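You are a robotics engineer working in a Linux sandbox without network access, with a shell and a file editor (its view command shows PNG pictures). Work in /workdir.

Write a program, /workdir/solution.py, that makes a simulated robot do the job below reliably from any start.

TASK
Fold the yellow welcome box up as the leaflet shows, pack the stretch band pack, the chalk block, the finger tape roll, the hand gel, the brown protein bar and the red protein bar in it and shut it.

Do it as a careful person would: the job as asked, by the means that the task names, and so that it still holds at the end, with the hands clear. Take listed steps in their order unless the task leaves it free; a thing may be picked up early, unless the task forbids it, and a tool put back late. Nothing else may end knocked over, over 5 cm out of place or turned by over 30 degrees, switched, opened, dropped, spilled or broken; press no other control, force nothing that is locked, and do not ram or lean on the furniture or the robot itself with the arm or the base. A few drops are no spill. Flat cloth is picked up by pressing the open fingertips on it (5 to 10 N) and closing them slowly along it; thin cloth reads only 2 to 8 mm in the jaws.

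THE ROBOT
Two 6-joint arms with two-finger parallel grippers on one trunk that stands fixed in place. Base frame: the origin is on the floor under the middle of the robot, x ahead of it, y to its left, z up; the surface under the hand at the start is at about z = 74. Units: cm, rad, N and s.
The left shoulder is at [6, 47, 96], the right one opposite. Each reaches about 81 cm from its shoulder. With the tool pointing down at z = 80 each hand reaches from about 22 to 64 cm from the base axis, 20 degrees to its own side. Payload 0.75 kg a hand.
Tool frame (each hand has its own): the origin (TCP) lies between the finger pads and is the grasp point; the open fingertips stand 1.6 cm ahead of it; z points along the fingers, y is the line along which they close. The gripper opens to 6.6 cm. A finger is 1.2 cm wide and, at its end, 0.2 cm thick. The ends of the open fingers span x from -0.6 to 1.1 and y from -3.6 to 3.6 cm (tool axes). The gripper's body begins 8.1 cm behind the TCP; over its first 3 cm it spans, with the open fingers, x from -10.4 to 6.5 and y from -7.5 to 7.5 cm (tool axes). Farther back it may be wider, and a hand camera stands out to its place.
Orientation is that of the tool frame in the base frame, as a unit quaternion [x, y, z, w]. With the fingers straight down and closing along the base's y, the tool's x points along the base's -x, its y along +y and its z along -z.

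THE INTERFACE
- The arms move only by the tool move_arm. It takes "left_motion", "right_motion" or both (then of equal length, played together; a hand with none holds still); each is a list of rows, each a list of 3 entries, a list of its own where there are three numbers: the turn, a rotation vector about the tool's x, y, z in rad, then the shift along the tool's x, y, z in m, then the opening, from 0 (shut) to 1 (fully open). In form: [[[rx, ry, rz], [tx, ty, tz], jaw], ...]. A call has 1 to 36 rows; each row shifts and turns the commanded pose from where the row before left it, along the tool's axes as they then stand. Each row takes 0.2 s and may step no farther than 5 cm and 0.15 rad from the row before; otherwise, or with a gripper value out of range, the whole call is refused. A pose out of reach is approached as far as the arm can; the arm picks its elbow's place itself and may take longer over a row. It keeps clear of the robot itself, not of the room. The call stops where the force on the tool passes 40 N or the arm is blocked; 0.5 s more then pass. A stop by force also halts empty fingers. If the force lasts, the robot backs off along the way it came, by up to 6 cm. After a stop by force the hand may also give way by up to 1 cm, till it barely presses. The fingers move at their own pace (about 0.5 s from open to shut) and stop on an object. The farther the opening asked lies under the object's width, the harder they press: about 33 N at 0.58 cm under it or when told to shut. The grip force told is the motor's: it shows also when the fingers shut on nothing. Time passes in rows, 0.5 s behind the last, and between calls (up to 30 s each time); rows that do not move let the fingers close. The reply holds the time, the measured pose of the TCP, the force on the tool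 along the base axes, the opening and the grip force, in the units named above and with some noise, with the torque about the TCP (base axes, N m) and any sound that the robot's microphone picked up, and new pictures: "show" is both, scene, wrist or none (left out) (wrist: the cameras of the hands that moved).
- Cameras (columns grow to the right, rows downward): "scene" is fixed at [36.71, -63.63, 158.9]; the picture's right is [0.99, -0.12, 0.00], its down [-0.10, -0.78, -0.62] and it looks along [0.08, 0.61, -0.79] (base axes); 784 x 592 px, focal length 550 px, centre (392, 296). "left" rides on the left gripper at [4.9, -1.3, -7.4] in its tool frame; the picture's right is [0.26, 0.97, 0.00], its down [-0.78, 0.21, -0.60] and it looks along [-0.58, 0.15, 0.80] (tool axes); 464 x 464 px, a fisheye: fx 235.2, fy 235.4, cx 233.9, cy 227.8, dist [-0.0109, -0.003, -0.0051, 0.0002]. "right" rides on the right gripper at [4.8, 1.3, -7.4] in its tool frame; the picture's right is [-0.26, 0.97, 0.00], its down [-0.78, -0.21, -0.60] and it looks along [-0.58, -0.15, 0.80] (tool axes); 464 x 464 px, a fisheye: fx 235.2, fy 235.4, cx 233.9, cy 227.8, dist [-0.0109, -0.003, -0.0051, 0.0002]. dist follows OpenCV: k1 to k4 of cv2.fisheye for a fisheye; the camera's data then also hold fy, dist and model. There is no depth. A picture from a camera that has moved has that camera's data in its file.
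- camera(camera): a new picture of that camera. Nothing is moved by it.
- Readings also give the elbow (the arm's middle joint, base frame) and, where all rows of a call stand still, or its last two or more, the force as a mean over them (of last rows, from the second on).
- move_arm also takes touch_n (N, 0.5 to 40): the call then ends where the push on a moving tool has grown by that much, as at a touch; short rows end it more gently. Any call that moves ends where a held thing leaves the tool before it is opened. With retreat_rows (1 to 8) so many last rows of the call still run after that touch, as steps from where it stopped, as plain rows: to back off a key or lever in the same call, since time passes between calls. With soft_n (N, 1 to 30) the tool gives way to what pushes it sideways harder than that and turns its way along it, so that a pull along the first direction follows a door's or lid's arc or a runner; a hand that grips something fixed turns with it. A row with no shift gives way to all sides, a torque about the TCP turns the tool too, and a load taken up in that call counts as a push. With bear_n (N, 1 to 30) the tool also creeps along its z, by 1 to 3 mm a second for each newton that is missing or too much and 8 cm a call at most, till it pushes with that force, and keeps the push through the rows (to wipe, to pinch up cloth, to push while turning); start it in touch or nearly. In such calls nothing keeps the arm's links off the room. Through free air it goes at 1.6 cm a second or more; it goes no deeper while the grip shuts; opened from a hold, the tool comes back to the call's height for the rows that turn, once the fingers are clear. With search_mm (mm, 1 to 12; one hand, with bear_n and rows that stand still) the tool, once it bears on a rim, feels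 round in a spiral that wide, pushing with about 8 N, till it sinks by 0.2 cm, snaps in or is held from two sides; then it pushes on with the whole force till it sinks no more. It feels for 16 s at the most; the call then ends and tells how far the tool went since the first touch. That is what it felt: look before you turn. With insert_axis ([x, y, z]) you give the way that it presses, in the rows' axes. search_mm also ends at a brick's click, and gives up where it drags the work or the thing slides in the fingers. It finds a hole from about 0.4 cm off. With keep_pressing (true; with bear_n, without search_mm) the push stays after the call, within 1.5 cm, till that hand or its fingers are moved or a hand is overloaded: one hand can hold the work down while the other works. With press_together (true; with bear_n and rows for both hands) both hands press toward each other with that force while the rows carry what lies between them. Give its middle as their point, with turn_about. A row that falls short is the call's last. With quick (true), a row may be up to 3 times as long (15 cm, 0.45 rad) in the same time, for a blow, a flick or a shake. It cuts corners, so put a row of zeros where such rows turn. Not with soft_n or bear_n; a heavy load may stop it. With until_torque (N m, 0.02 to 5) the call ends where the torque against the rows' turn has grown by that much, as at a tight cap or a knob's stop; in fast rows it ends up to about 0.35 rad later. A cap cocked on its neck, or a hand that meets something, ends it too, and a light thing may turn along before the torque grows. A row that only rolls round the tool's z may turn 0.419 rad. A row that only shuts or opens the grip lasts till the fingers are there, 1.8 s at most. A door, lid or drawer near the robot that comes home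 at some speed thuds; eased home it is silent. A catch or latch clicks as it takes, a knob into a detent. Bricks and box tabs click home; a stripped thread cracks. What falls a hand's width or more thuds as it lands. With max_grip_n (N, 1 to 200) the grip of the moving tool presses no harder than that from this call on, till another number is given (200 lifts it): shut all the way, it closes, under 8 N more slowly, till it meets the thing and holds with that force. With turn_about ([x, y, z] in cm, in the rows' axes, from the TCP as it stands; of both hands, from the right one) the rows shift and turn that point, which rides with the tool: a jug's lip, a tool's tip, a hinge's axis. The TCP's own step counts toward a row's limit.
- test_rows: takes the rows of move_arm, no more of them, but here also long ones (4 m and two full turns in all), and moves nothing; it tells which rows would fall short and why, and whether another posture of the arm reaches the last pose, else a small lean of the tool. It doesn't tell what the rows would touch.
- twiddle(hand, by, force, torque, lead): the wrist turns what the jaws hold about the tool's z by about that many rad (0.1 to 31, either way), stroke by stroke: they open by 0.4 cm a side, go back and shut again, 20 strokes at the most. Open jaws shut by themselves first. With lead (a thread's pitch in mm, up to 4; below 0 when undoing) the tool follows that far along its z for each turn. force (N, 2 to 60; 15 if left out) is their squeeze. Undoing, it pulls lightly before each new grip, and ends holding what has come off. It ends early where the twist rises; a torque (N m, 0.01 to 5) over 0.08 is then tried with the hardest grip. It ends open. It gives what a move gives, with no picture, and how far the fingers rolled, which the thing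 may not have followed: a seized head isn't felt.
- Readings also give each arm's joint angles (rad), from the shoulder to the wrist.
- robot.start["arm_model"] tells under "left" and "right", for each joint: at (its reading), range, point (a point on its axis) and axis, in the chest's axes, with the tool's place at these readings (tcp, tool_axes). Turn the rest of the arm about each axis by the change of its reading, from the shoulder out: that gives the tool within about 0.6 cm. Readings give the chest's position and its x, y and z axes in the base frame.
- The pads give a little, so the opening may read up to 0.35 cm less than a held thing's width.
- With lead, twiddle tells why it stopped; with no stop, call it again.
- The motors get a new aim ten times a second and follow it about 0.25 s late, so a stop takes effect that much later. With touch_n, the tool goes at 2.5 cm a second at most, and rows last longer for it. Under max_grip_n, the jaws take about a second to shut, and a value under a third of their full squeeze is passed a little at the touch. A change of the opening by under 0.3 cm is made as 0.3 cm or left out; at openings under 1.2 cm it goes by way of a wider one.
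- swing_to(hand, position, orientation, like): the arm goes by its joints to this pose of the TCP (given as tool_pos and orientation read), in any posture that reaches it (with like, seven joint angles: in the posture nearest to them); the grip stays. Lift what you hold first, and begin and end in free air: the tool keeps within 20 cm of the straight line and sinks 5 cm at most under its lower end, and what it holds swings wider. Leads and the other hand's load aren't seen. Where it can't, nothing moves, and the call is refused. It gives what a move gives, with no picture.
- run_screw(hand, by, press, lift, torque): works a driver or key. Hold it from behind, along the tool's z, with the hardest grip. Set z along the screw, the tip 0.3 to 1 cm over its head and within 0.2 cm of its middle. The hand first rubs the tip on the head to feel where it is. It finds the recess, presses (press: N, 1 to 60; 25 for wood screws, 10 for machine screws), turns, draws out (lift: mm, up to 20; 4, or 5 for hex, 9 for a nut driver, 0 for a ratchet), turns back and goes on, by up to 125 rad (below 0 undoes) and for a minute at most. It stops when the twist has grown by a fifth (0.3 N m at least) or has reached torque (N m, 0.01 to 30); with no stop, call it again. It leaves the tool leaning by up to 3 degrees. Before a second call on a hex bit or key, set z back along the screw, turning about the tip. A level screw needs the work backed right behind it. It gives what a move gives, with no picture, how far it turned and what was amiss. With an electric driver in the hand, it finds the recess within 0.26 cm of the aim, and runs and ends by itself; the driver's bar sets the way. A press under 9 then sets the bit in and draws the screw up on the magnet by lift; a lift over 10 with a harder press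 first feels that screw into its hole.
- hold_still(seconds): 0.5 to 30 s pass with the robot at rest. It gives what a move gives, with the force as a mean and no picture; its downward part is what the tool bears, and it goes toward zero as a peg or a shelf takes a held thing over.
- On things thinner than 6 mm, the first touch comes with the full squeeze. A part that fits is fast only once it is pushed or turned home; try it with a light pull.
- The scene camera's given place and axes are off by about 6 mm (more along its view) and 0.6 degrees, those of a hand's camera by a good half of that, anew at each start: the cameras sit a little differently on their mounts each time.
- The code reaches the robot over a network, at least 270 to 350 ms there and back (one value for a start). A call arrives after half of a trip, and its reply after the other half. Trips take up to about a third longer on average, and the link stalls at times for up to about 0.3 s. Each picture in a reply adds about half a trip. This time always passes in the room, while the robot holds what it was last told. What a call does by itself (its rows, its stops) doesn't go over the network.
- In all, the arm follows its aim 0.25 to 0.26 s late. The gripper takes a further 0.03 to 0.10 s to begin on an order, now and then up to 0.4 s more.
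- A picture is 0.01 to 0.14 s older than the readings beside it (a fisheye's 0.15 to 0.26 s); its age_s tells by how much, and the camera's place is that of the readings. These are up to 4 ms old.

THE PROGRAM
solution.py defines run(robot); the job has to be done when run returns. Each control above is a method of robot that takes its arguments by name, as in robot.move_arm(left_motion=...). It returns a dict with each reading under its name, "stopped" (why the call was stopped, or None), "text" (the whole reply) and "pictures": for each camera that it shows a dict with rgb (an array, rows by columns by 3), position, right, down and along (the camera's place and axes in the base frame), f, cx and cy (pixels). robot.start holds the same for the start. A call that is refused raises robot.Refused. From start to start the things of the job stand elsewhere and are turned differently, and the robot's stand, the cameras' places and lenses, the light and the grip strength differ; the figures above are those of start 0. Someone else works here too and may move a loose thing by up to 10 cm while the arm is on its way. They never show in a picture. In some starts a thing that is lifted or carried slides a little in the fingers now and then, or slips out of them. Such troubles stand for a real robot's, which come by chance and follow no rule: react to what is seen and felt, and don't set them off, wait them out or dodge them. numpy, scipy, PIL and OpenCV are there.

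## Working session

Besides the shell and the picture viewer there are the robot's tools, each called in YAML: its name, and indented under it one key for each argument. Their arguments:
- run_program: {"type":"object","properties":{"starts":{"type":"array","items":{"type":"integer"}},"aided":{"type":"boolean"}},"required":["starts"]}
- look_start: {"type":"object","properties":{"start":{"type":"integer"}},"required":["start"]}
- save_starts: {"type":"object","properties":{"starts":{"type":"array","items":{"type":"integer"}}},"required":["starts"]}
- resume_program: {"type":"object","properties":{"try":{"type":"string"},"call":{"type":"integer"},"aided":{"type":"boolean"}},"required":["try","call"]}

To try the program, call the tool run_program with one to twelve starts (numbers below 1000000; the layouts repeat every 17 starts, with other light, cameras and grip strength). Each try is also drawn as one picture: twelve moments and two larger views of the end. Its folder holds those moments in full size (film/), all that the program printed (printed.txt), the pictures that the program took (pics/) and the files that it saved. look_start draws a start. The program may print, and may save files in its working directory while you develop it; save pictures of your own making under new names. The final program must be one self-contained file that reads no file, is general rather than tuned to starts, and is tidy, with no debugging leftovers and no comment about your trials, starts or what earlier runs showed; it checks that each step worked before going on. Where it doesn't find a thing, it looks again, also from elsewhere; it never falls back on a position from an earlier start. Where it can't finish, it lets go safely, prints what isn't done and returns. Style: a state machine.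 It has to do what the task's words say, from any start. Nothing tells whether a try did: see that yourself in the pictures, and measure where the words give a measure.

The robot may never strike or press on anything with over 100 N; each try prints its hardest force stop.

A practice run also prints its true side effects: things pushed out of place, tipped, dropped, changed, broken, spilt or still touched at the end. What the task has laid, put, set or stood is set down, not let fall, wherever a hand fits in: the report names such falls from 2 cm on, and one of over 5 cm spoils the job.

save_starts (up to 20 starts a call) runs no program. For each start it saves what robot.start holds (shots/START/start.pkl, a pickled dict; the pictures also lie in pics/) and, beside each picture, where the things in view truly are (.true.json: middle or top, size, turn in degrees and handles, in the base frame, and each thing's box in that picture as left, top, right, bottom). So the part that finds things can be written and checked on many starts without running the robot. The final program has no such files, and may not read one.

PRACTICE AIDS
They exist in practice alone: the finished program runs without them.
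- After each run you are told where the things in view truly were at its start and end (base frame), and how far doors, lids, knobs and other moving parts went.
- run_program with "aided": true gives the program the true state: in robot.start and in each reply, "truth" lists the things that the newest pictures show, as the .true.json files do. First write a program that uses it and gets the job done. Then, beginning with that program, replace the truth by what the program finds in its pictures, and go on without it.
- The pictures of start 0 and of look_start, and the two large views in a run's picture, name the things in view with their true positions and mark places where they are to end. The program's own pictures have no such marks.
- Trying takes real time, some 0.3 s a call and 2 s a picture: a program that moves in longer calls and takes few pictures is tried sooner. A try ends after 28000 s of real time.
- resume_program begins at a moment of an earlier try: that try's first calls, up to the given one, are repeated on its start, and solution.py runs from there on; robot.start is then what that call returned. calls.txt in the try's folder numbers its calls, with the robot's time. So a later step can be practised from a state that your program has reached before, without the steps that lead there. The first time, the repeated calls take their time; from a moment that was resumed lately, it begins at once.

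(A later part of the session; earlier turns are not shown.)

```bash
cd /workdir && for k in 120 121 122 123 124 126 127 128; do echo "=========== $k"; awk '/MARK raise_front/{p=1} p' runs/072_start$k/dbg.txt | awk '/MARK crease_lid_flaps/{exit} {print}' | cut -c1-230 | head -24; done
```

```text
=========== 120
== MARK raise_front #160 t=422
#160   choose set_to_work [0, 20, 0, 1, 33, 22, 60, 15] [2.7 1.9] 3.1s
#164 set_to_work r d [0.11 0.09 0.27] F [-2. -1. 25.] op 0.00 
#165 set_to_work r d [0.11 0.1  0.25] F [ 3.  2. 29.] op 0.00 
#166   V [40.11 -4.26] 11.3 q 0.99 {} T 40.1 -4.1 12/0 fbe=89 fs=85 nbe=90 ns=86
#167 start_flap l d [-0.04 -0.05  0.17] F [-5.  3.  4.] op 6.61 
#168 start_flap l d [-0.   -0.    0.13] F [-4. 12.  8.] op 6.61 
#169 start_flap l d [-0.09  0.01  0.01] F [-8. 19. 14.] op 6.61 r d [0.12 0.08 0.25] F [ 3. -3. 30.] op 0.00 
#170 start_flap l d [ 0.09 -0.5   0.24] F [-7. 18. 11.] op 6.61 
#171 start_flap l d [0.06 0.09 0.16] F [ 4. -4. -4.] op 6.61 r d [0.13 0.02 0.25] F [-1. -1. 28.] op 0.00 
#172 fold_flap l d [-0.37  0.39 -0.08] F [-7.  7. 10.] op 6.61 
#173 fold_flap l d [-0.13 -0.16  0.3 ] F [-5.  9.  2.] op 6.61 
#174 fold_flap l d [0.15 0.23 0.04] F [ 5. -6. -2.] op 6.61 
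#177   V [40.16 -4.36] 11.4 q 0.91 0.89 {'front': 39} T 40.1 -4.1 12/0 fbe=89 ffe=88 fs=85 front=39 inner=20 nbe=90 rim=2
== MARK roll_front #177 t=468
#177   choose set_to_work [0, 0, 24, 16, 0, 15] [2.16 1.48] 0.7s
#181 set_to_work r d [0.01 0.16 0.21] F [-0. -0. 27.] op 0.00 
#182 set_to_work r d [0.   0.17 0.2 ] F [ 2.  1. 31.] op 0.00 
#183   V [40.22 -4.1 ] 11.1 q 0.96 {} T 40.2 -4.0 12/0 fbe=89 fs=85 inner=20 nbe=90 ns=86 rim=2
#184 roll_front l d [0.14 0.01 0.17] F [-3.  2.  3.] op 0.00 
#185 roll_front l d [-0.53  0.32 -0.95] F [-4.  6.  4.] op 5.22 
#187 roll_front l d [-0.46  0.18 -0.21] F [ 2. -6.  4.] op 2.93 
#188 squeeze_front l d [ 0.61 -0.19  0.7 ] F [ 4. -6.  2.] op 0.87 
#189 squeeze_front l d [-0.08  0.14  0.  ] F [ 5. -7. 15.] op 0.81 
=========== 121
== MARK raise_front #149 t=420
#149   choose set_to_work [0, 20, 0, 1, 33, 16, 90, 15] [2.7  1.57] 2.5s
#153 set_to_work r d [ 0.16 -0.16  0.25] F [-4. -3. 27.] op 0.00 
#154 set_to_work r d [ 0.17 -0.15  0.24] F [ 1. -0. 31.] op 0.00 
#155   V [40.35 -4.68] 9.0 q 0.97 {} T 40.2 -4.8 9/0 fbe=88 fs=85 nbe=89 ns=87
#156 start_flap l d [-0.09  0.18  0.05] F [-3.  2.  2.] op 6.57 
#157 start_flap l d [0.11 0.15 0.3 ] F [-6. 12. 10.] op 6.60 
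#158 start_flap l d [-0.23 -0.04  0.04] F [-4. 12. 10.] op 6.60 r d [ 0.17 -0.16  0.25] F [ 0. -4. 28.] op 0.00 
#159 start_flap l d [-0.1  -0.59  0.33] F [-6. 16. 10.] op 6.60 
#160 start_flap l d [-0.04  0.18 -0.05] F [ 5. -4. -3.] op 6.57 r d [ 0.18 -0.18  0.25] F [-2. -3. 29.] op 0.00 
#161 fold_flap l d [-0.26  0.34 -0.06] F [-8.  9. 12.] op 6.60 
#162 fold_flap l d [-0.16 -0.07  0.44] F [-5.  8.  2.] op 6.60 
#163 fold_flap l d [-0.06  0.2  -0.09] F [ 6. -6. -2.] op 6.57 
#166   V [40.38 -4.7 ] 9.2 q 0.94 0.94 {'front': 40} T 40.2 -4.8 9/0 fbe=88 ffe=89 fs=85 front=38 inner=19 nbe=89 rim=3
== MARK roll_front #166 t=467
#166   choose set_to_work [0, 0, 24, 10, 0, 15] [1.78 1.88] 0.5s
#170 set_to_work r d [-0.1  -0.02  0.19] F [-1. -1. 23.] op 0.00 
#171 set_to_work r d [-0.09 -0.02  0.17] F [ 1.  1. 33.] op 0.00 
#172   V [40.48 -4.57] 9.0 q 0.96 {} T 40.3 -4.7 9/0 fbe=88 fs=85 inner=19 nbe=89 ns=87 rim=3
#173 roll_front l d [-0.2   0.12  0.01] F [-4.  2.  2.] op 0.00 
#174 roll_front l d [-0.5   0.38 -0.89] F [-4.  7.  4.] op 5.18 
!! #176 STOP stopped in row 6 (left hand): the held thing left the tool; the commanded pose is now the measured one
#176 roll_front l d [0. 0. 0.] F [ 1. -1.  2.] op 2.85 
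!! #176 roll_front: an arm was stopped
=========== 122
== MARK raise_front #150 t=424
#150   choose set_to_work [0, 20, 0, 1, 33, 22, 60, 15] [2.7 1.8] 3.1s
#154 set_to_work r d [-0.24 -0.02  0.24] F [-3. -3. 26.] op 0.00 
#155 set_to_work r d [-0.23 -0.02  0.23] F [-2. -2. 29.] op 0.00 
#156   V [39.31 -5.19] 12.7 q 0.98 {} T 39.1 -5.1 13/0 fbe=89 fs=85 nbe=89 ns=85
#157 start_flap l d [-0.14  0.19  0.08] F [-4.  4.  2.] op 6.59 
#158 start_flap l d [-0.32 -0.02  0.12] F [-3.  8.  5.] op 6.59 
#159 start_flap l d [-0.29 -0.06  0.  ] F [-8. 18. 11.] op 6.59 r d [-0.22 -0.03  0.23] F [ 3. -5. 28.] op 0.00 
#160 start_flap l d [-0.15 -0.46  0.23] F [-8. 19. 10.] op 6.59 
#161 start_flap l d [ 0.1   0.1  -0.05] F [ 4. -4. -4.] op 6.59 r d [-0.21 -0.05  0.23] F [-2. -4. 31.] op 0.00 
#162 fold_flap l d [-0.25  0.34 -0.07] F [-4.  6.  7.] op 6.59 
#163 fold_flap l d [-0.25 -0.23  0.36] F [-5. 10.  2.] op 6.59 
#164 fold_flap l d [0.08 0.06 0.03] F [ 5. -7. -3.] op 6.59 
#167   V [39.4  -5.29] 12.8 q 0.95 0.95 {'front': 39} T 39.2 -5.1 13/0 fbe=89 ffe=90 fs=85 front=39 inner=19 nbe=89 rim=2
== MARK roll_front #167 t=473
#167   choose set_to_work [0, 0, 32, 22, 0, 15] [2.  1.5] 0.9s
#171 set_to_work r d [-0.27  0.07  0.2 ] F [ 2.  0. 24.] op 0.00 
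#172 set_to_work r d [-0.27  0.07  0.19] F [ 5.  3. 32.] op 0.00 
#173   V [39.35 -4.97] 12.7 q 0.99 {} T 39.2 -5.1 13/0 fbe=89 fs=85 inner=19 nbe=89 ns=85 rim=2
#174 roll_front l d [-0.04  0.19  0.2 ] F [-3.  3.  4.] op 0.00 
#175 roll_front l d [-0.49  0.55 -0.76] F [-5.  8.  5.] op 5.19 
#177 roll_front l d [-0.5   0.15  0.13] F [-0. -3.  7.] op 3.08 
#178 squeeze_front l d [ 0.37 -0.26  0.9 ] F [-0. -1. 11.] op 1.64 
#179 squeeze_front l d [ 0.02  0.34 -0.63] F [ 4. -7. 23.] op 0.82 
=========== 123
== MARK raise_front #158 t=437
#158   choose set_to_work [0, 20, 0, 1, 33, 16, 90, 15] [2.7  1.59] 2.7s
#162 set_to_work r d [-0.06 -0.26  0.28] F [ 1.  0. 25.] op 0.00 
#163 set_to_work r d [-0.07 -0.26  0.29] F [-0.  0. 27.] op 0.00 
#164   V [40.19 -5.36] 10.1 q 0.98 {} T 39.0 -5.2 10/0 fbe=88 fs=85 nbe=90 ns=86
#165 start_flap l d [ 0.07 -0.01  0.11] F [-3.  4.  3.] op 6.56 
#166 start_flap l d [0.21 0.19 0.26] F [-5. 13. 12.] op 6.60 
#167 start_flap l d [ 0.   -0.04 -0.01] F [-6. 18. 11.] op 6.60 r d [-0.06 -0.3   0.28] F [ 1. -4. 30.] op 0.00 
#168 start_flap l d [ 0.12 -0.64  0.34] F [-6. 15. 10.] op 6.60 
#169 start_flap l d [0.12 0.08 0.01] F [ 5. -4. -3.] op 6.56 r d [-0.05 -0.29  0.28] F [-2. -2. 30.] op 0.00 
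#170 fold_flap l d [-0.19  0.26 -0.09] F [-5.  5.  6.] op 6.58 
#171 fold_flap l d [-0.17 -0.35  0.41] F [-5.  9.  2.] op 6.58 
#172 fold_flap l d [0.05 0.05 0.  ] F [ 5. -7. -3.] op 6.58 
#175   V [40.34 -5.57] 10.1 q 0.94 0.93 {'front': 36} T 39.1 -5.3 10/0 fbe=88 ffe=89 fs=85 front=39 inner=18 nbe=90 rim=4
== MARK roll_front #175 t=485
#175   choose set_to_work [0, 0, 24, 10, 0, 15] [1.39 1.77] 0.9s
#179 set_to_work r d [ 0.09 -0.19  0.22] F [-2. -1. 23.] op 0.00 
#180 set_to_work r d [ 0.09 -0.19  0.22] F [ 5.  4. 31.] op 0.00 
#181   V [40.25 -5.25] 10.1 q 0.76 {} T 39.1 -5.2 10/0 fbe=88 fs=85 inner=18 nbe=90 ns=86 rim=4
#182 roll_front l d [ 0.07 -0.02  0.31] F [-4.  2.  2.] op 0.00 
#183 roll_front l d [-0.27  0.31 -0.57] F [-2.  3.  6.] op 5.46 
!! #185 STOP stopped in row 6 (left hand): the held thing left the tool; the commanded pose is now the measured one
#185 roll_front l d [0. 0. 0.] F [-3.  2.  0.] op 2.84 
!! #185 roll_front: an arm was stopped
=========== 124
== MARK raise_front #148 t=403
#148   choose set_to_work [0, 20, 0, 1, 33, 22, 60, 15] [2.7  1.83] 3.3s
#152 set_to_work r d [0.13 0.05 0.32] F [ 4.  2. 22.] op 0.00 
#153 set_to_work r d [0.14 0.03 0.3 ] F [ 2.  3. 29.] op 0.00 
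#154   V [40.57 -5.05] 11.0 q 0.98 {} T 40.4 -5.0 11/0 fbe=89 fs=85 nbe=90 ns=85
#155 start_flap l d [0.13 0.21 0.08] F [-4.  3.  2.] op 6.59 
#156 start_flap l d [0.29 0.17 0.19] F [-6. 11.  8.] op 6.59 
#157 start_flap l d [0.13 0.04 0.04] F [-5. 15. 12.] op 6.59 r d [0.14 0.01 0.29] F [ 2. -2. 31.] op 0.00 
#158 start_flap l d [ 0.14 -0.3   0.17] F [-7. 17.  9.] op 6.59 
#159 start_flap l d [ 0.18  0.2  -0.01] F [ 4. -5. -4.] op 6.59 r d [0.14 0.   0.29] F [ 2.  0. 31.] op 0.00 
#160 fold_flap l d [-0.15  0.48 -0.09] F [-7. 11. 10.] op 6.59 
#161 fold_flap l d [ 0.02 -0.03  0.29] F [-6.  9.  2.] op 6.59 
#162 fold_flap l d [ 0.07  0.1  -0.06] F [ 6. -7. -1.] op 6.59 
#165   V [40.32 -5.17] 11.2 q 0.92 0.91 {'front': 40} T 40.4 -5.0 11/0 fbe=89 ffe=89 fs=85 front=40 inner=14 nbe=90 rim=6
== MARK roll_front #165 t=449
#165   choose set_to_work [0, 0, 32, 22, 0, 15] [1.64 1.6 ] 0.8s
#169 set_to_work r d [ 0.12 -0.01  0.32] F [ 3.  0. 24.] op 0.00 
#170 set_to_work r d [ 0.13 -0.02  0.3 ] F [ 4.  1. 31.] op 0.00 
#171   V [40.58 -5.11] 11.1 q 0.96 {} T 40.4 -5.0 11/0 fbe=89 fs=85 inner=14 nbe=90 ns=85 rim=6
#172 roll_front l d [-0.04  0.12  0.1 ] F [-3.  5.  3.] op 0.00 
#173 roll_front l d [-0.27  0.36 -0.55] F [-5.  5.  6.] op 5.25 
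#175 roll_front l d [-0.47  0.55 -1.03] F [ 7. -9. -0.] op 2.88 
#176 squeeze_front l d [ 0.49 -0.17  0.83] F [ 1. -1. -2.] op 0.83 
#177 squeeze_front l d [-0.31  0.39 -0.67] F [ 1. -1.  9.] op 0.83 
=========== 126
== MARK raise_front #168 t=449
#168   choose set_to_work [0, 20, 0, 1, 33, 22, 60, 15] [2.7  1.86] 3.2s
#172 set_to_work r d [-0.23  0.19  0.16] F [ 0. -2. 23.] op 0.00 
#173 set_to_work r d [-0.24  0.18  0.15] F [ 2.  2. 27.] op 0.00 
#174   V [40.05 -4.45] 12.7 q 0.99 {} T 40.4 -4.8 13/0 fbe=89 fs=85 nbe=90 ns=86
#175 start_flap l d [-0.06  0.11  0.03] F [-4.  4.  3.] op 6.55 
#176 start_flap l d [-0.25 -0.04 -0.02] F [-7. 13.  8.] op 6.61 
#177 start_flap l d [-0.21 -0.07 -0.  ] F [-9. 19. 14.] op 6.61 r d [-0.22  0.16  0.13] F [ 4. -2. 30.] op 0.00 
#178 start_flap l d [-0.05 -0.46  0.  ] F [-8. 18.  9.] op 6.61 
#179 start_flap l d [ 0.18  0.08 -0.01] F [ 4. -5. -3.] op 6.55 r d [-0.21  0.16  0.14] F [-1. -1. 30.] op 0.00 
#180 fold_flap l d [-0.28  0.38 -0.09] F [-6.  7.  9.] op 6.61 
#181 fold_flap l d [ 0.03 -0.1   0.31] F [-6.  9.  3.] op 6.57 
#182 fold_flap l d [ 0.06  0.1  -0.07] F [ 6. -8. -2.] op 6.55 
#185   V [40.08 -4.7 ] 12.9 q 0.96 0.95 {'front': 40} T 40.4 -4.9 13/0 fbe=89 ffe=88 fs=85 front=39 inner=15 nbe=90 rim=5
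== MARK roll_front #185 t=496
#185   choose set_to_work [0, 0, 32, 22, 0, 15] [2.03 1.66] 0.8s
#189 set_to_work r d [-0.1   0.21  0.13] F [ 4.  2. 20.] op 0.00 
#190 set_to_work r d [-0.11  0.21  0.11] F [ 5.  4. 30.] op 0.00 
#191   V [40.08 -4.19] 12.6 q 0.86 {} T 40.4 -4.8 13/0 fbe=89 ffe=88 fs=85 inner=15 nbe=90 ns=86 rim=5
#192 roll_front l d [-0.16  0.04  0.06] F [-4.  3.  3.] op 0.00 
#193 roll_front l d [-0.41  0.18 -0.65] F [-5.  5.  7.] op 5.29 
#195 roll_front l d [-0.48  0.35 -0.84] F [  6. -11.   1.] op 2.93 
#196 squeeze_front l d [ 0.51 -0.23  0.72] F [ 5. -7. -2.] op 1.75 
#197 squeeze_front l d [-0.25  0.36 -0.49] F [ 4. -7. 11.] op 1.71 
=========== 127
== MARK raise_front #139 t=385
#139   choose set_to_work [2, 20, 0, 1, 33, 10, 90, 15] [2.08 1.73] 3.1s
#143 set_to_work r d [-0.04 -0.01  0.07] F [ 2.  2. 23.] op 0.00 
#144 set_to_work r d [-0.03 -0.    0.05] F [ 4.  3. 30.] op 0.00 
#145   V [40.79 -5.68] 11.2 q 0.99 {} T 40.9 -5.5 11/0 fbe=88 fs=85 nbe=89 ns=86
#146 start_flap l d [-0.1  -0.02  0.04] F [-4.  4.  2.] op 6.61 
#147 start_flap l d [0.12 0.12 0.15] F [-7. 13.  9.] op 6.61 
#148 start_flap l d [ 0.    0.02 -0.02] F [-5. 13.  3.] op 6.61 r d [-0.04  0.    0.05] F [ 2. -3. 33.] op 0.00 
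#149 start_flap l d [ 0.08 -0.4   0.2 ] F [-7. 17.  8.] op 6.61 
#150 start_flap l d [ 0.22 -0.03 -0.04] F [ 5. -5. -3.] op 6.61 r d [-0.03 -0.03  0.05] F [ 5.  3. 33.] op 0.00 
#151 fold_flap l d [-0.16  0.25 -0.09] F [-8. 10. 12.] op 6.61 
#152 fold_flap l d [-0.17 -0.38  0.33] F [-6. 10.  1.] op 6.61 
#153 fold_flap l d [0.15 0.07 0.17] F [ 6. -7. -2.] op 6.61 
#156   V [40.78 -5.74] 11.4 q 0.96 0.95 {'front': 40} T 40.9 -5.6 11/0 fbe=88 ffe=90 fs=85 front=40 inner=15 nbe=89 rim=7
== MARK roll_front #156 t=432
#156   choose set_to_work [0, 5, 32, 28, 0, 15] [1.75 1.72] 1.2s
#160 set_to_work r d [0.11 0.01 0.06] F [ 3.  1. 22.] op 0.00 
#161 set_to_work r d [0.11 0.02 0.03] F [ 5.  2. 28.] op 0.00 
#162   V [40.93 -5.7 ] 11.3 q 0.95 {} T 40.9 -5.5 11/0 fbe=88 fs=85 inner=15 nbe=89 ns=86 rim=7
#163 roll_front l d [-0.02  0.22  0.05] F [-2.  3.  2.] op 0.00 
#164 roll_front l d [-0.21  0.38 -0.67] F [-4.  8.  6.] op 5.28 
#166 roll_front l d [-0.36  0.26 -0.63] F [ 6. -9.  2.] op 2.96 
#167 squeeze_front l d [ 0.41 -0.35  0.95] F [ 3. -4. -1.] op 1.25 
#168 squeeze_front l d [-0.19  0.37 -0.38] F [ 4. -6. 13.] op 0.84 
=========== 128
== MARK raise_front #148 t=410
#148   choose set_to_work [0, 20, 0, 1, 33, 16, 90, 15] [2.7  1.59] 2.5s
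#152 set_to_work r d [0.11 0.17 0.19] F [ 4.  2. 23.] op 0.00 
#153 set_to_work r d [0.11 0.16 0.18] F [ 5.  3. 28.] op 0.00 
#154   V [39.81 -5.66] 9.9 q 0.95 {} T 40.3 -5.8 10/0 fbe=89 fs=85 nbe=90 ns=85
#155 start_flap l d [-0.15  0.31  0.08] F [-4.  4.  3.] op 6.56 
#157 start_flap l d [0.27 0.38 0.19] F [-9. 16. 16.] op 6.60 
#158 start_flap l d [ 0.14 -0.2   0.01] F [-5. 14. 13.] op 6.60 r d [0.09 0.15 0.18] F [ 6.  1. 28.] op 0.00 
#159 start_flap l d [ 0.28 -0.28  0.04] F [-7. 17.  9.] op 6.60 
#160 start_flap l d [ 0.09  0.17 -0.08] F [ 5. -6. -3.] op 6.56 r d [0.07 0.11 0.17] F [ 2. -0. 29.] op 0.00 
#161 fold_flap l d [-0.32  0.39 -0.1 ] F [-5.  6.  8.] op 6.60 
#162 fold_flap l d [-0.04 -0.04  0.38] F [-6.  9.  2.] op 6.56 
#163 fold_flap l d [-0.04  0.14 -0.08] F [ 5. -6. -3.] op 6.56 
#166   V [39.67 -5.74] 10.3 q 0.92 0.91 {'front': 40} T 40.3 -5.9 10/0 fbe=89 ffe=89 fs=85 front=40 inner=13 nbe=90 ns=85 rim=6
== MARK roll_front #166 t=459
#166   choose set_to_work [0, 0, 24, 10, 0, 15] [1.52 1.77] 0.7s
#170 set_to_work r d [-0.03  0.22  0.12] F [ 2.  0. 24.] op 0.00 
#171 set_to_work r d [-0.03  0.21  0.11] F [ 2.  1. 28.] op 0.00 
#172   V [39.79 -5.7 ] 10.2 q 0.82 {} T 40.3 -5.9 10/0 fbe=89 fs=85 inner=13 nbe=90 ns=85 rim=6
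#173 roll_front l d [-0.1   0.33  0.13] F [-3.  2.  3.] op 0.00 
#174 roll_front l d [-0.32  0.4  -0.66] F [-6.  8.  7.] op 5.24 
#176 roll_front l d [-0.42  0.49 -1.03] F [ 6. -9.  2.] op 3.03 
#177 squeeze_front l d [ 0.35 -0.08  0.84] F [ 4. -6. -3.] op 0.82 
#178 squeeze_front l d [-0.35  0.46 -0.87] F [ 3. -5.  9.] op 0.82 
```

```bash
cd /workdir && for k in 120 122 124 126 127 128; do echo "=========== $k"; awk '/MARK roll_front/{p=1} p' runs/072_start$k/dbg.txt | awk '/MARK crease_lid_flaps/{exit} {print}' | cut -c1-200 | tail -n +9 | grep -v 'choose\|set_to_work' | head -18; done; grep -n "def crease_rim" -A32 dev/hands_old5.py; sed -n '/def fold_flap/,/def ear_poses/p' dev/hands_old5.py
```

```text
=========== 120
#188 squeeze_front l d [ 0.61 -0.19  0.7 ] F [ 4. -6.  2.] op 0.87 
#189 squeeze_front l d [-0.08  0.14  0.  ] F [ 5. -7. 15.] op 0.81 
#190 squeeze_front l d [-0.09  0.16  0.  ] F [ 1. -2. 12.] op 0.81 
#191 squeeze_front l d [-0.03  0.4  -0.01] F [-2.  1. -0.] op 6.61 
== MARK lock_front #192 t=509
#194   V [39.8  -0.65] 10.5 q 0.79 {} T 40.7 -3.9 11/0 ffe=88 front=52 inner=71 nbe=89 nfe=88 ns=86 rim=32
!! #194 lock_front: the box has moved
#198   V [40.1  -0.74] 10.6 q 0.63 0.7 {'front': 92} T 40.7 -3.9 11/0 fbe=89 ffe=88 front=52 inner=71 nbe=89 nfe=88 rim=32
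== MARK lock_front2 #198 t=520
#200   V [40.72 -1.74] 10.5 q 0.62 {} T 40.7 -3.9 11/0 fbe=89 ffe=88 front=52 inner=71 nbe=89 nfe=88 rim=32
#201 press_rim l d [ 0.04  0.09 -0.06] F [-5.  8.  1.] op 0.00 
#202 press_rim l d [-0.71  1.61 -2.76] F [2. 0. 2.] op 0.00 
#205   V [40.36 -3.14] 11.5 q 0.76 {} T 41.1 -7.3 12/0 fbe=88 ffe=84 front=40 inner=72 nbe=89 nfe=85 rim=33
#206 straddle_front l d [-0.3   0.01  0.18] F [-6.  9. -1.] op 3.45 
#209 straddle_front l d [-0.05 -0.14  0.47] F [ 1. -1.  5.] op 3.45 
#210 squeeze_front l d [ 0.01 -0.33  0.16] F [ 1. -2.  7.] op 0.00 
#211 squeeze_front l d [-0.21  0.4  -0.84] F [ 6. -8. 20.] op 0.00 
#212 squeeze_front l d [-0.21  0.41 -0.84] F [ 4. -5. 17.] op 0.00 
=========== 122
#178 squeeze_front l d [ 0.37 -0.26  0.9 ] F [-0. -1. 11.] op 1.64 
#179 squeeze_front l d [ 0.02  0.34 -0.63] F [ 4. -7. 23.] op 0.82 
#180 squeeze_front l d [-0.12  0.57 -1.34] F [ 1. -2. 14.] op 0.86 
#181 squeeze_front l d [-0.1   0.6  -1.38] F [ 3. -4. -0.] op 6.59 
== MARK lock_front #182 t=515
#184   V [38.35 -1.7 ] 12.2 q 0.57 0.65 {} T 39.4 -4.8 12/0 fbe=88 ffe=88 front=52 inner=71 nbe=89 nfe=88 ns=85 rim=32
!! #184 lock_front: the box has moved
#188   V [38.33 -1.72] 12.3 q 0.57 0.66 {'front': 87} T 39.4 -4.8 12/0 fbe=88 ffe=88 front=52 inner=71 nbe=89 nfe=88 rim=32
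== MARK lock_front2 #188 t=527
#190   V [38.88 -2.85] 12.2 q 0.69 {} T 39.4 -4.8 12/0 fbe=88 ffe=88 front=52 inner=71 nbe=89 nfe=88 ns=85 rim=32
#191 press_rim l d [-0.03  0.17 -0.14] F [-4.  8.  2.] op 0.00 
#194 press_rim l d [-0.33  1.   -0.69] F [-0.  4. 22.] op 0.00 
#197   V [39.15 -1.2 ] 11.6 q 0.65 {} T 39.4 -5.0 12/0 fbe=88 ffe=86 front=41 inner=72 nbe=89 nfe=86 rim=32
#198 straddle_front l d [ 0.05  0.03 -0.22] F [ 7. -8. -2.] op 3.39 
#201 straddle_front l d [ 0.53 -0.96  3.83] F [-10.  14.  35.] op 3.24 
!! #202 STOP stopped in row 5 (left hand): the force on the tool passed its limit at 40 N (the readings are from after the stop); the commanded
#202 squeeze_front l d [0. 0. 0.] F [-1.  2.  1.] op 2.42 
!! #202 lock_front: an arm was stopped
=========== 124
#176 squeeze_front l d [ 0.49 -0.17  0.83] F [ 1. -1. -2.] op 0.83 
#177 squeeze_front l d [-0.31  0.39 -0.67] F [ 1. -1.  9.] op 0.83 
#178 squeeze_front l d [-0.34  0.43 -0.67] F [ 1. -1.  6.] op 0.90 
#179 squeeze_front l d [-0.12  0.13 -0.06] F [ 1. -2. -3.] op 6.56 
== MARK lock_front #180 t=489
#182   V [40.5  -4.79] 10.5 q 0.89 {} T 40.5 -4.9 11/0 fbe=88 ffe=90 fs=89 front=90 inner=105 nbe=89 nfe=90 rim=74
#183 press_rim l d [-0.03 -0.06  0.25] F [ 1. -1.  1.] op 0.00 
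#186 heard: click, click
#186 press_rim l d [0.21 0.09 0.06] F [ 3. -3. 23.] op 0.00 
#189   V [40.43 -4.76] 10.7 q 1.0 0.96 {'front': 93} T 40.4 -4.8 11/0 fbe=88 ffe=90 fs=89 front=90 inner=90 nbe=89 rim=89
=========== 126
#196 squeeze_front l d [ 0.51 -0.23  0.72] F [ 5. -7. -2.] op 1.75 
#197 squeeze_front l d [-0.25  0.36 -0.49] F [ 4. -7. 11.] op 1.71 
#198 squeeze_front l d [-0.25  0.37 -0.48] F [ 2. -3.  7.] op 1.73 
#199 squeeze_front l d [-0.06  0.37 -0.19] F [-2.  3. -2.] op 6.59 
== MARK lock_front #200 t=538
#202   V [39.26 -0.92] 12.7 q 0.86 {} T 40.8 -4.6 12/0 fbe=88 ffe=88 fs=85 front=50 inner=53 nbe=89 nfe=88 ns=86 rim=51
!! #202 lock_front: the box has moved
#206   V [40.53 -4.35] 12.4 q 0.54 0.57 0.37 0.76 {'front': 48} T 40.8 -4.6 12/0 fbe=88 ffe=88 front=50 inner=53 nbe=89 nfe=88 rim=51
== MARK lock_front2 #206 t=549
#208   V [40.53 -4.35] 12.4 q 0.42 0.36 {} T 40.8 -4.6 12/0 fbe=88 ffe=88 fs=85 front=50 inner=53 nbe=89 nfe=88 ns=86 rim=51
!! #208 lock_front: the box is not seen as expected
#212   V [40.57 -4.35] 12.4 q 0.76 0.8 {'front': 50} T 40.8 -4.6 12/0 fbe=88 ffe=88 front=50 inner=53 nbe=89 nfe=88 rim=51
== MARK lock_front3 #212 t=560
#214   V [40.57 -4.35] 12.4 q 0.38 0.38 {} T 40.8 -4.6 12/0 fbe=88 ffe=88 fs=85 front=50 inner=53 nbe=89 nfe=88 ns=86 rim=51
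!! #214 lock_front: the box is not seen as expected
#218   V [40.59 -4.36] 12.4 q 0.75 0.79 {'front': 50} T 40.8 -4.6 12/0 fbe=88 ffe=88 front=50 inner=53 nbe=89 nfe=88 rim=51
== MARK lock_front4 #218 t=570
#220   V [40.59 -4.36] 12.4 q 0.38 0.39 {} T 40.8 -4.6 12/0 fbe=88 ffe=88 fs=85 front=50 inner=53 nbe=89 nfe=88 ns=86 rim=51
=========== 127
#167 squeeze_front l d [ 0.41 -0.35  0.95] F [ 3. -4. -1.] op 1.25 
#168 squeeze_front l d [-0.19  0.37 -0.38] F [ 4. -6. 13.] op 0.84 
#169 squeeze_front l d [-0.21  0.37 -0.39] F [-1.  2.  9.] op 0.87 
#170 squeeze_front l d [-0.07  0.32 -0.34] F [ 2. -4. -3.] op 6.61 
== MARK lock_front #171 t=473
#173   V [40.88 -5.62] 10.6 q 0.88 {} T 41.0 -5.6 11/0 fbe=88 ffe=90 fs=88 front=90 inner=105 nbe=89 nfe=90 rim=74
#174 press_rim l d [ 0.13 -0.02  0.3 ] F [ 1. -2.  3.] op 0.00 
#177 heard: click, click
#177 press_rim l d [-0.18 -0.08  0.02] F [ 7. -9. 28.] op 0.00 
#180   V [40.88 -5.61] 10.8 q 0.98 0.95 {'front': 93} T 41.0 -5.6 11/0 fbe=88 ffe=90 fs=89 front=90 inner=90 nbe=89 rim=90
=========== 128
#177 squeeze_front l d [ 0.35 -0.08  0.84] F [ 4. -6. -3.] op 0.82 
#178 squeeze_front l d [-0.35  0.46 -0.87] F [ 3. -5.  9.] op 0.82 
#179 squeeze_front l d [-0.41  0.57 -0.85] F [-2.  2.  4.] op 0.88 
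#180 squeeze_front l d [-0.13  0.2  -0.23] F [-1.  2. -3.] op 6.60 
== MARK lock_front #181 t=500
#183   V [39.75 -5.3 ] 9.4 q 0.86 {} T 40.3 -5.7 9/0 fbe=88 ffe=90 front=90 inner=104 nbe=89 nfe=90 ns=89 rim=74
#184 press_rim l d [-0.16 -0.18  0.26] F [ 0. -1.  2.] op 0.00 
#187 heard: click, click
#187 press_rim l d [ 0.1  -0.03  0.1 ] F [ 7. -9. 25.] op 0.00 
#190   V [39.79 -5.25] 9.6 q 1.0 0.96 {'front': 93} T 40.3 -5.7 9/0 fbe=88 ffe=90 fs=89 front=90 inner=90 nbe=89 nfe=90 rim=90
    def fold_flap(self, arm, name, alongs, panel, peak, hold=31, width=None, press=0, dwell=0, jaw=FULL_OPENING, slant=10):
        """Fold a flap about its level hinge to a peak angle, from which it springs back part of the way."""
        width = width or PANELS[name].width
        hinge = Hinge(self.box, name)

        def poses(*option, count):
            return self.sweep_poses(arm, name, peak, *option, width, jaw, count)

        def all_poses(*option, count):
            first, *rest = poses(*option, count=count)
            return [first, self.edge_pose(arm, hinge, SET_ANGLE, *option, width, jaw), *rest]

        def dislike(along, tilt, lean, flip):
            return alongs.index(along) / 10 + abs(tilt - slant) / 20 + lean / 100 - flip / 10

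        def unease(point, along, *_):
            edge, lift = hinge.point(along, width, 0), hinge.torque(90, 0) / width
            centre = ((point * hold - edge * lift) / (hold - lift) - self.box.p) @ self.box.R
            tipping = (PANELS[panel].normals @ centre[:2] - PANELS[panel].offsets).max()
            return abs((point - edge) @ hinge.axis) / 12 + max(0, tipping + 0.7)
        option = self.set_to_work(arm, product(alongs, (slant, 15), range(0, 46, 5), (1, -1)), all_poses, carried_by(name),
                                  dislike, panel, unease, hold)
        for thrust in (10.0, 13.0, 16.0):
            felt = self.start_flap(arm, name, (*option, width, jaw), thrust) if self.box.folds[name] < 3 else np.zeros(3)
            if felt is not None:
                break
            self.lift(arm)
            self.confirm(arm)
        else:
            raise Setback(f'the finger slips off the {name}')
        self.note_folds({name: max(self.box.folds[name], np.degrees(0.9 / width))})
        way = [pose._replace(p=pose.p + felt) for pose in poses(*option, count=15)]
        self.go(arm, way[0], step=1.5)
        self.go(arm, *way[1:], step=0.8)
        if press:
            self.go(arm, Pose(load=arm.load * (1 + press / np.linalg.norm(arm.load[:3]))))
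        if dwell:
            self.rig.wait(dwell)
        self.note_folds({name: max(self.box.folds[name], rest_after(peak))})
        self.go(arm, *[raised(pose, 0.3) for pose in poses(*option, count=5)[:0:-1]], step=1.5)
        self.lift(arm)

    def ear_poses(self, name, angles, z, flip):
```

```bash
cd /workdir && grep -n '!!' runs/072_start120/dbg.txt | head -3 | cut -c1-200; awk '/^#7[0-6] /' runs/072_start120/dbg.txt | cut -c1-200; echo ====127; awk '/MARK crease_lid_flaps/{p=1} p' runs/072_start127/dbg.txt | cut -c1-190 | grep -v 'fold_flap' | head -90; echo ===128;  awk '/MARK crease_lid_flaps/{p=1} p' runs/072_start128/dbg.txt | cut -c1-190 | tail -18
```

```text
49:!! #76 STOP stopped in row 3 (right hand): the force on the tool passed its limit at 40 N (the readings are from after the stop); the commande
51:!! #76 turn_ears: an arm was stopped
147:!! #194 lock_front: the box has moved
#70   choose drag [10, -30] [3.74] 0.0s
#73   V [42.41 -5.35] -17.0 q 0.89 {} T 42.5 -5.3 -17/0 nfe=-8
#74 drag l d [0.01 0.1  0.04] F [-7.  6.  2.] op 0.00 r d [ 0.11 -0.39  0.1 ] F [-4. -3.  2.] op 0.00 
#75 drag l d [0.15 0.04 0.14] F [ 0.  1. 11.] op 0.00 r d [ 0.27 -0.24  0.26] F [-5. -4. 22.] op 0.00 
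#76 drag l d [0. 0. 0.] F [-5.  6.  2.] op 0.00 r d [0. 0. 0.] F [ 4.  3. -0.] op 0.00 
====127
== MARK crease_lid_flaps #180 t=489
#180   choose straddle_front [0] [2.18] 0.0s
#182   V [40.95 -5.44] 10.7 q 0.83 {} T 41.0 -5.6 11/0 fbe=88 ffe=90 front=90 inner=90 nbe=89 nfe=90 rim=90
#183 straddle_front l d [ 0.05  0.04 -0.16] F [ 7. -9. -2.] op 3.42 
#185 straddle_front l d [0.21 0.01 0.14] F [ 1. -1.  2.] op 3.42 
#186 haul l d [ 0.13  0.07 -0.08] F [-1.  2.  2.] op 0.87 
#187 haul l d [ 0.07  0.   -0.04] F [ 7. -7. -3.] op 0.87 
#188 haul l d [ 0.05  0.03 -0.04] F [ 6. -6. -3.] op 3.38 
#191   V [41.89  6.97] -3.4 q 0.95 {} T 41.9 7.1 -3/0 fbe=88 ffe=90 fs=89 front=90 inner=91 nbe=89 rim=88
#191   choose set_to_work [3, 10, 0, 1, 38, 40, -60, -15] [3.18 1.35] 3.4s
#194 set_to_work l d [0.04 0.23 0.23] F [ 6. -7. 19.] op 0.00 
#195 set_to_work l d [0.04 0.22 0.22] F [  9. -12.  29.] op 0.00 
#196   V [41.68  7.03] -3.0 q 1.0 {} T 41.9 7.1 -3/0 fbe=88 fs=89 nbe=89
#197 start_flap r d [0.11 0.1  0.21] F [-4. -3.  2.] op 6.61 
#198 start_flap r d [ 0.12 -0.05 -0.02] F [ -6. -11.   7.] op 6.61 
#199 start_flap r d [ 0.02 -0.    0.02] F [ -4. -15.   8.] op 6.61 l d [0.04 0.25 0.2 ] F [10. -6. 32.] op 0.00 
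#200 start_flap r d [ 0.05 -0.05 -0.06] F [ -8. -19.   5.] op 6.61 
#201 start_flap r d [-0.06 -0.17 -0.07] F [ 5.  3. -4.] op 6.61 l d [0.01 0.29 0.21] F [ 6. -6. 31.] op 0.00 
#208   V [41.69  6.93] -3.4 q 0.99 0.99 {'tuck': 70} T 42.0 7.2 -4/0 fbe=88 fs=89 nbe=89 tuck=67
== MARK crease_lid_flaps2 #208 t=551
#208   choose set_to_work [-1.8, 10, 20, 1, 13, 28, 0, 15] [1.68 1.65] 0.4s
#212 set_to_work l d [0.14 0.17 0.14] F [ 2. -9. 18.] op 0.00 
#213 set_to_work l d [0.14 0.17 0.13] F [  4. -10.  27.] op 0.00 
#214   V [41.86  6.64] -3.4 q 0.98 {} T 42.0 7.1 -4/0 fbe=88 nbe=89 ns=89 tuck=67
#215 start_flap r d [0.01 0.07 0.2 ] F [-6. -4.  2.] op 6.61 
#216 start_flap r d [ 0.03 -0.24 -0.01] F [16.  6. -2.] op 6.61 
#217 start_flap r d [-0.2  -0.3   0.03] F [24.  5.  4.] op 6.61 l d [-0.03  0.23  0.15] F [-7.  8. 28.] op 0.00 
#218 start_flap r d [-0.28 -0.39  0.09] F [20.  2.  1.] op 6.61 
#219 start_flap r d [ 0.23 -0.25  0.07] F [-9. -5.  2.] op 6.61 l d [-0.1   0.23  0.12] F [  3. -11.  28.] op 0.00 
#226   V [41.8   6.78] -4.2 q 0.97 0.99 {'far wing': 97} T 42.0 7.0 -4/0 fbe=88 fw=95 nbe=89 ns=89 tuck=67
== MARK crease_lid_flaps3 #226 t=600
#226   choose straddle_front [0] [7.03] 0.0s
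#230   V [42.11  7.04] -4.2 q 0.82 {} T 42.1 7.0 -4/0 fbe=88 ffe=90 fs=89 front=90 inner=91 nfe=90 ns=89 rim=88
#231 straddle_front l d [0.05 0.05 0.05] F [-4.  3. -1.] op 3.42 
#232 straddle_front l d [0.25 0.11 0.47] F [ 1. -1.  2.] op 3.42 
#233 haul l d [0.12 0.23 0.2 ] F [-1. -0.  3.] op 0.87 
#234 haul l d [0.13 0.1  0.23] F [ 4. -3. -2.] op 0.87 
#235 haul l d [0.15 0.15 0.25] F [ 3. -3. -3.] op 3.38 
#238   V [43.39  7.65] 2.9 q 0.91 {} T 43.4 7.8 3/0 fbe=88 ffe=90 fs=89 front=90 inner=92 nbe=88 rim=87
#238   choose set_to_work [1.8, 10, 35, 1, 39, 34, -60, 0] [1.58 1.38] 8.2s
#241 set_to_work l d [-0.01  0.26  0.2 ] F [-1.  2. 21.] op 0.00 
#242 set_to_work l d [-0.01  0.26  0.19] F [ 0. -0. 25.] op 0.00 
#243   V [43.23  7.59] 3.0 q 0.92 {} T 43.4 7.7 3/0 fbe=88 fs=89 fw=95 nbe=88 tuck=67
#244 start_flap r d [-0.01 -0.12  0.24] F [-2. -4.  3.] op 6.61 
!! #245 STOP stopped in row 5 (right hand): the force on the tool passed its limit at 40 N (the readings are from after the stop); the commande
#245 start_flap r d [0. 0. 0.] F [3. 1. 0.] op 6.61 
!! #245 crease_lid_flaps: an arm was stopped
#251   V [43.27  7.43] 2.9 q 1.0 1.0 {'near wing': 0} T 43.4 7.7 3/0 fbe=88 fw=95 nbe=88 rim=87 tuck=67
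== MARK crease_lid_flaps4 #251 t=662
#251   choose set_to_work [1.8, 10, 35, 1, 39, 34, -60, 0] [1.58 1.36] 7.5s
#254 set_to_work l d [ 1.01 -0.69  3.39] F [ 0. -1.  1.] op 0.00 
#255 set_to_work l d [0.36 0.33 0.68] F [ 1. -2.  1.] op 0.00 
#256   V [43.27  7.52] 3.0 q 0.95 {} T 43.4 7.7 3/0 fbe=88 fs=89 fw=95 nbe=88 tuck=67
#257 start_flap r d [ 0.24 -0.14  0.11] F [-2. -2.  3.] op 6.61 
#258 start_flap r d [-0.26  0.2   0.11] F [-15.  -6.  16.] op 6.61 
#259 start_flap r d [ 0.36 -0.28  0.03] F [-18.  -7.  18.] op 6.61 l d [-0.7  -0.14  0.25] F [ 4. -3.  3.] op 0.00 
#260 start_flap r d [ 3.11 -1.14  0.38] F [-5. -3.  2.] op 6.61 
#261 start_flap r d [0.05 0.11 0.18] F [ 4.  4. -3.] op 6.61 l d [-0.58 -0.05  0.25] F [-1. -2.  3.] op 0.00 
#270   V [43.37  7.45] 8.2 q 0.9 0.99 {'near wing': 51} T 43.6 7.7 8/0 fbe=88 fw=95 nbe=88 ns=89 tuck=67
!! #270 crease_lid_flaps: the near wing springs back too far
#274   V [43.4   7.43] 8.2 q 0.99 1.0 {'near wing': 51} T 43.6 7.7 8/0 fbe=88 fw=95 nbe=88 rim=87 tuck=67
== MARK crease_lid_flaps5 #274 t=729
#274   choose straddle_front [0] [7.11] 0.0s
#276   V [43.59  7.79] 8.0 q 0.99 {} T 43.6 7.7 8/0 ffe=90 fw=95 front=90 inner=92 nfe=90 rim=87
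#277 straddle_front l d [ 1.47 -1.2   4.17] F [ 4. -4.  0.] op 3.38 
#280 straddle_front l d [ 0.96 -1.21  2.08] F [-3.  1.  5.] op 3.38 
#281 haul l d [ 1.05 -1.22  2.  ] F [ 1. -0.  5.] op 0.53 
!! #281 crease_lid_flaps: the jaws miss the front wall
#282 let_go l d [ 0.99 -1.25  1.96] F [0. 0. 3.] op 3.04 
#286   V [43.66  6.43] 8.0 q 0.99 1.0 {'near wing': 51} T 43.8 6.7 8/0 ffe=90 fw=95 front=90 inner=92 nfe=90 rim=87
== MARK crease_lid_flaps6 #286 t=748
#286   choose straddle_front [0] [6.83] 0.0s
#288   V [43.8   6.84] 7.9 q 0.97 {} T 43.8 6.7 8/0 ffe=90 fw=95 front=90 inner=92 nfe=90 rim=87
#289 straddle_front l d [ 1.18 -0.68  3.27] F [ 8. -6. -2.] op 3.46 
#292 straddle_front l d [ 0.87 -1.26  2.09] F [-1.  1.  5.] op 3.46 
#293 haul l d [ 1.02 -1.27  2.02] F [-1.  1.  4.] op 0.53 
!! #293 crease_lid_flaps: the jaws miss the front wall
#294 let_go l d [ 0.94 -1.36  2.01] F [-0. -0.  4.] op 3.00 
#298   V [43.87  5.9 ] 8.3 q 0.98 0.99 {'near wing': 51} T 44.0 6.2 8/0 ffe=90 fw=95 front=90 inner=93 nfe=90 rim=86
== MARK crease_lid_flaps7 #298 t=766
#298   choose straddle_front [0] [6.5] 0.0s
#300   V [43.99  6.35] 8.2 q 0.98 {} T 44.0 6.2 8/0 ffe=90 fw=95 front=90 inner=93 nfe=90 rim=86
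#301 straddle_front l d [ 1.09 -0.59  2.94] F [ 8. -7. -2.] op 3.46 
#304 straddle_front l d [ 1.12 -1.27  2.12] F [ 1. -2.  2.] op 3.46 
#305 haul l d [ 1.18 -1.09  2.02] F [ 2. -2.  5.] op 0.53 
!! #305 crease_lid_flaps: the jaws miss the front wall
#306 let_go l d [ 1.19 -1.1   1.97] F [ 2. -2.  2.] op 3.04 
== MARK give_up #308 t=781
!! #308 Not done: the stretch band pack is not packed; the chalk block is not packed; the finger tape roll is not packed; the hand gel is not packed; the brown protein bar is not packed; the
===128
#199 haul l d [-0.19  0.28 -0.22] F [ 3. -3. -3.] op 3.37 
#202   V [41.86  7.1 ] -2.7 q 0.89 {} T 42.4 6.8 -3/0 fbe=88 ffe=90 fs=89 front=90 inner=91 nbe=89 rim=89
#202   choose set_to_work [3, 10, 0, 1, 38, 40, -60, -15] [3.18 1.43] 3.1s
#205 set_to_work l d [-0.33 -0.11  0.31] F [ 8. -8. 22.] op 0.00 
#206 set_to_work l d [-0.35 -0.11  0.28] F [  8. -11.  26.] op 0.00 
#207   V [41.78  6.94] -2.2 q 1.0 {} T 42.5 6.7 -3/0 fbe=88 fs=89 nbe=89
#208 start_flap r d [-0.01 -0.    0.41] F [-3. -3.  3.] op 6.60 
#210 start_flap r d [ 0.16 -1.13  0.04] F [-10. -19.  20.] op 6.60 
#211 start_flap r d [ 0.14 -0.14  0.04] F [ -8. -19.  21.] op 6.60 l d [-0.37 -0.1   0.28] F [ 5. -3. 28.] op 0.00 
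#212 start_flap r d [-0.54  2.94  0.42] F [-4. -4.  1.] op 6.60 
#213 start_flap r d [-0.15  0.12 -0.04] F [ 5.  3. -4.] op 6.60 l d [-0.37 -0.03  0.3 ] F [ 6. -6. 28.] op 0.00 
#214 fold_flap r d [-0.21 -0.02  0.01] F [-2. -3.  6.] op 6.60 
#215 fold_flap r d [-0.56  1.49  0.28] F [-3. -4.  2.] op 6.60 
#217 fold_flap r d [-0.04  0.12 -0.09] F [ 5.  4. -3.] op 6.60 
#220   V [41.84  6.95] -2.6 q 0.91 0.99 {'tuck': 0} T 42.6 6.8 -3/0 fbe=88 fs=89 nbe=89 tuck=5
!! #220 crease_lid_flaps: the tuck springs back too far
#224   V [41.88  6.89] -2.6 q 0.99 1.0 {'tuck': 2} T 42.6 6.7 -3/0 fbe=88 fs=89 nbe=89 ns=89 tuck=5
== MARK crease_lid_flaps2 #224 t=587
```

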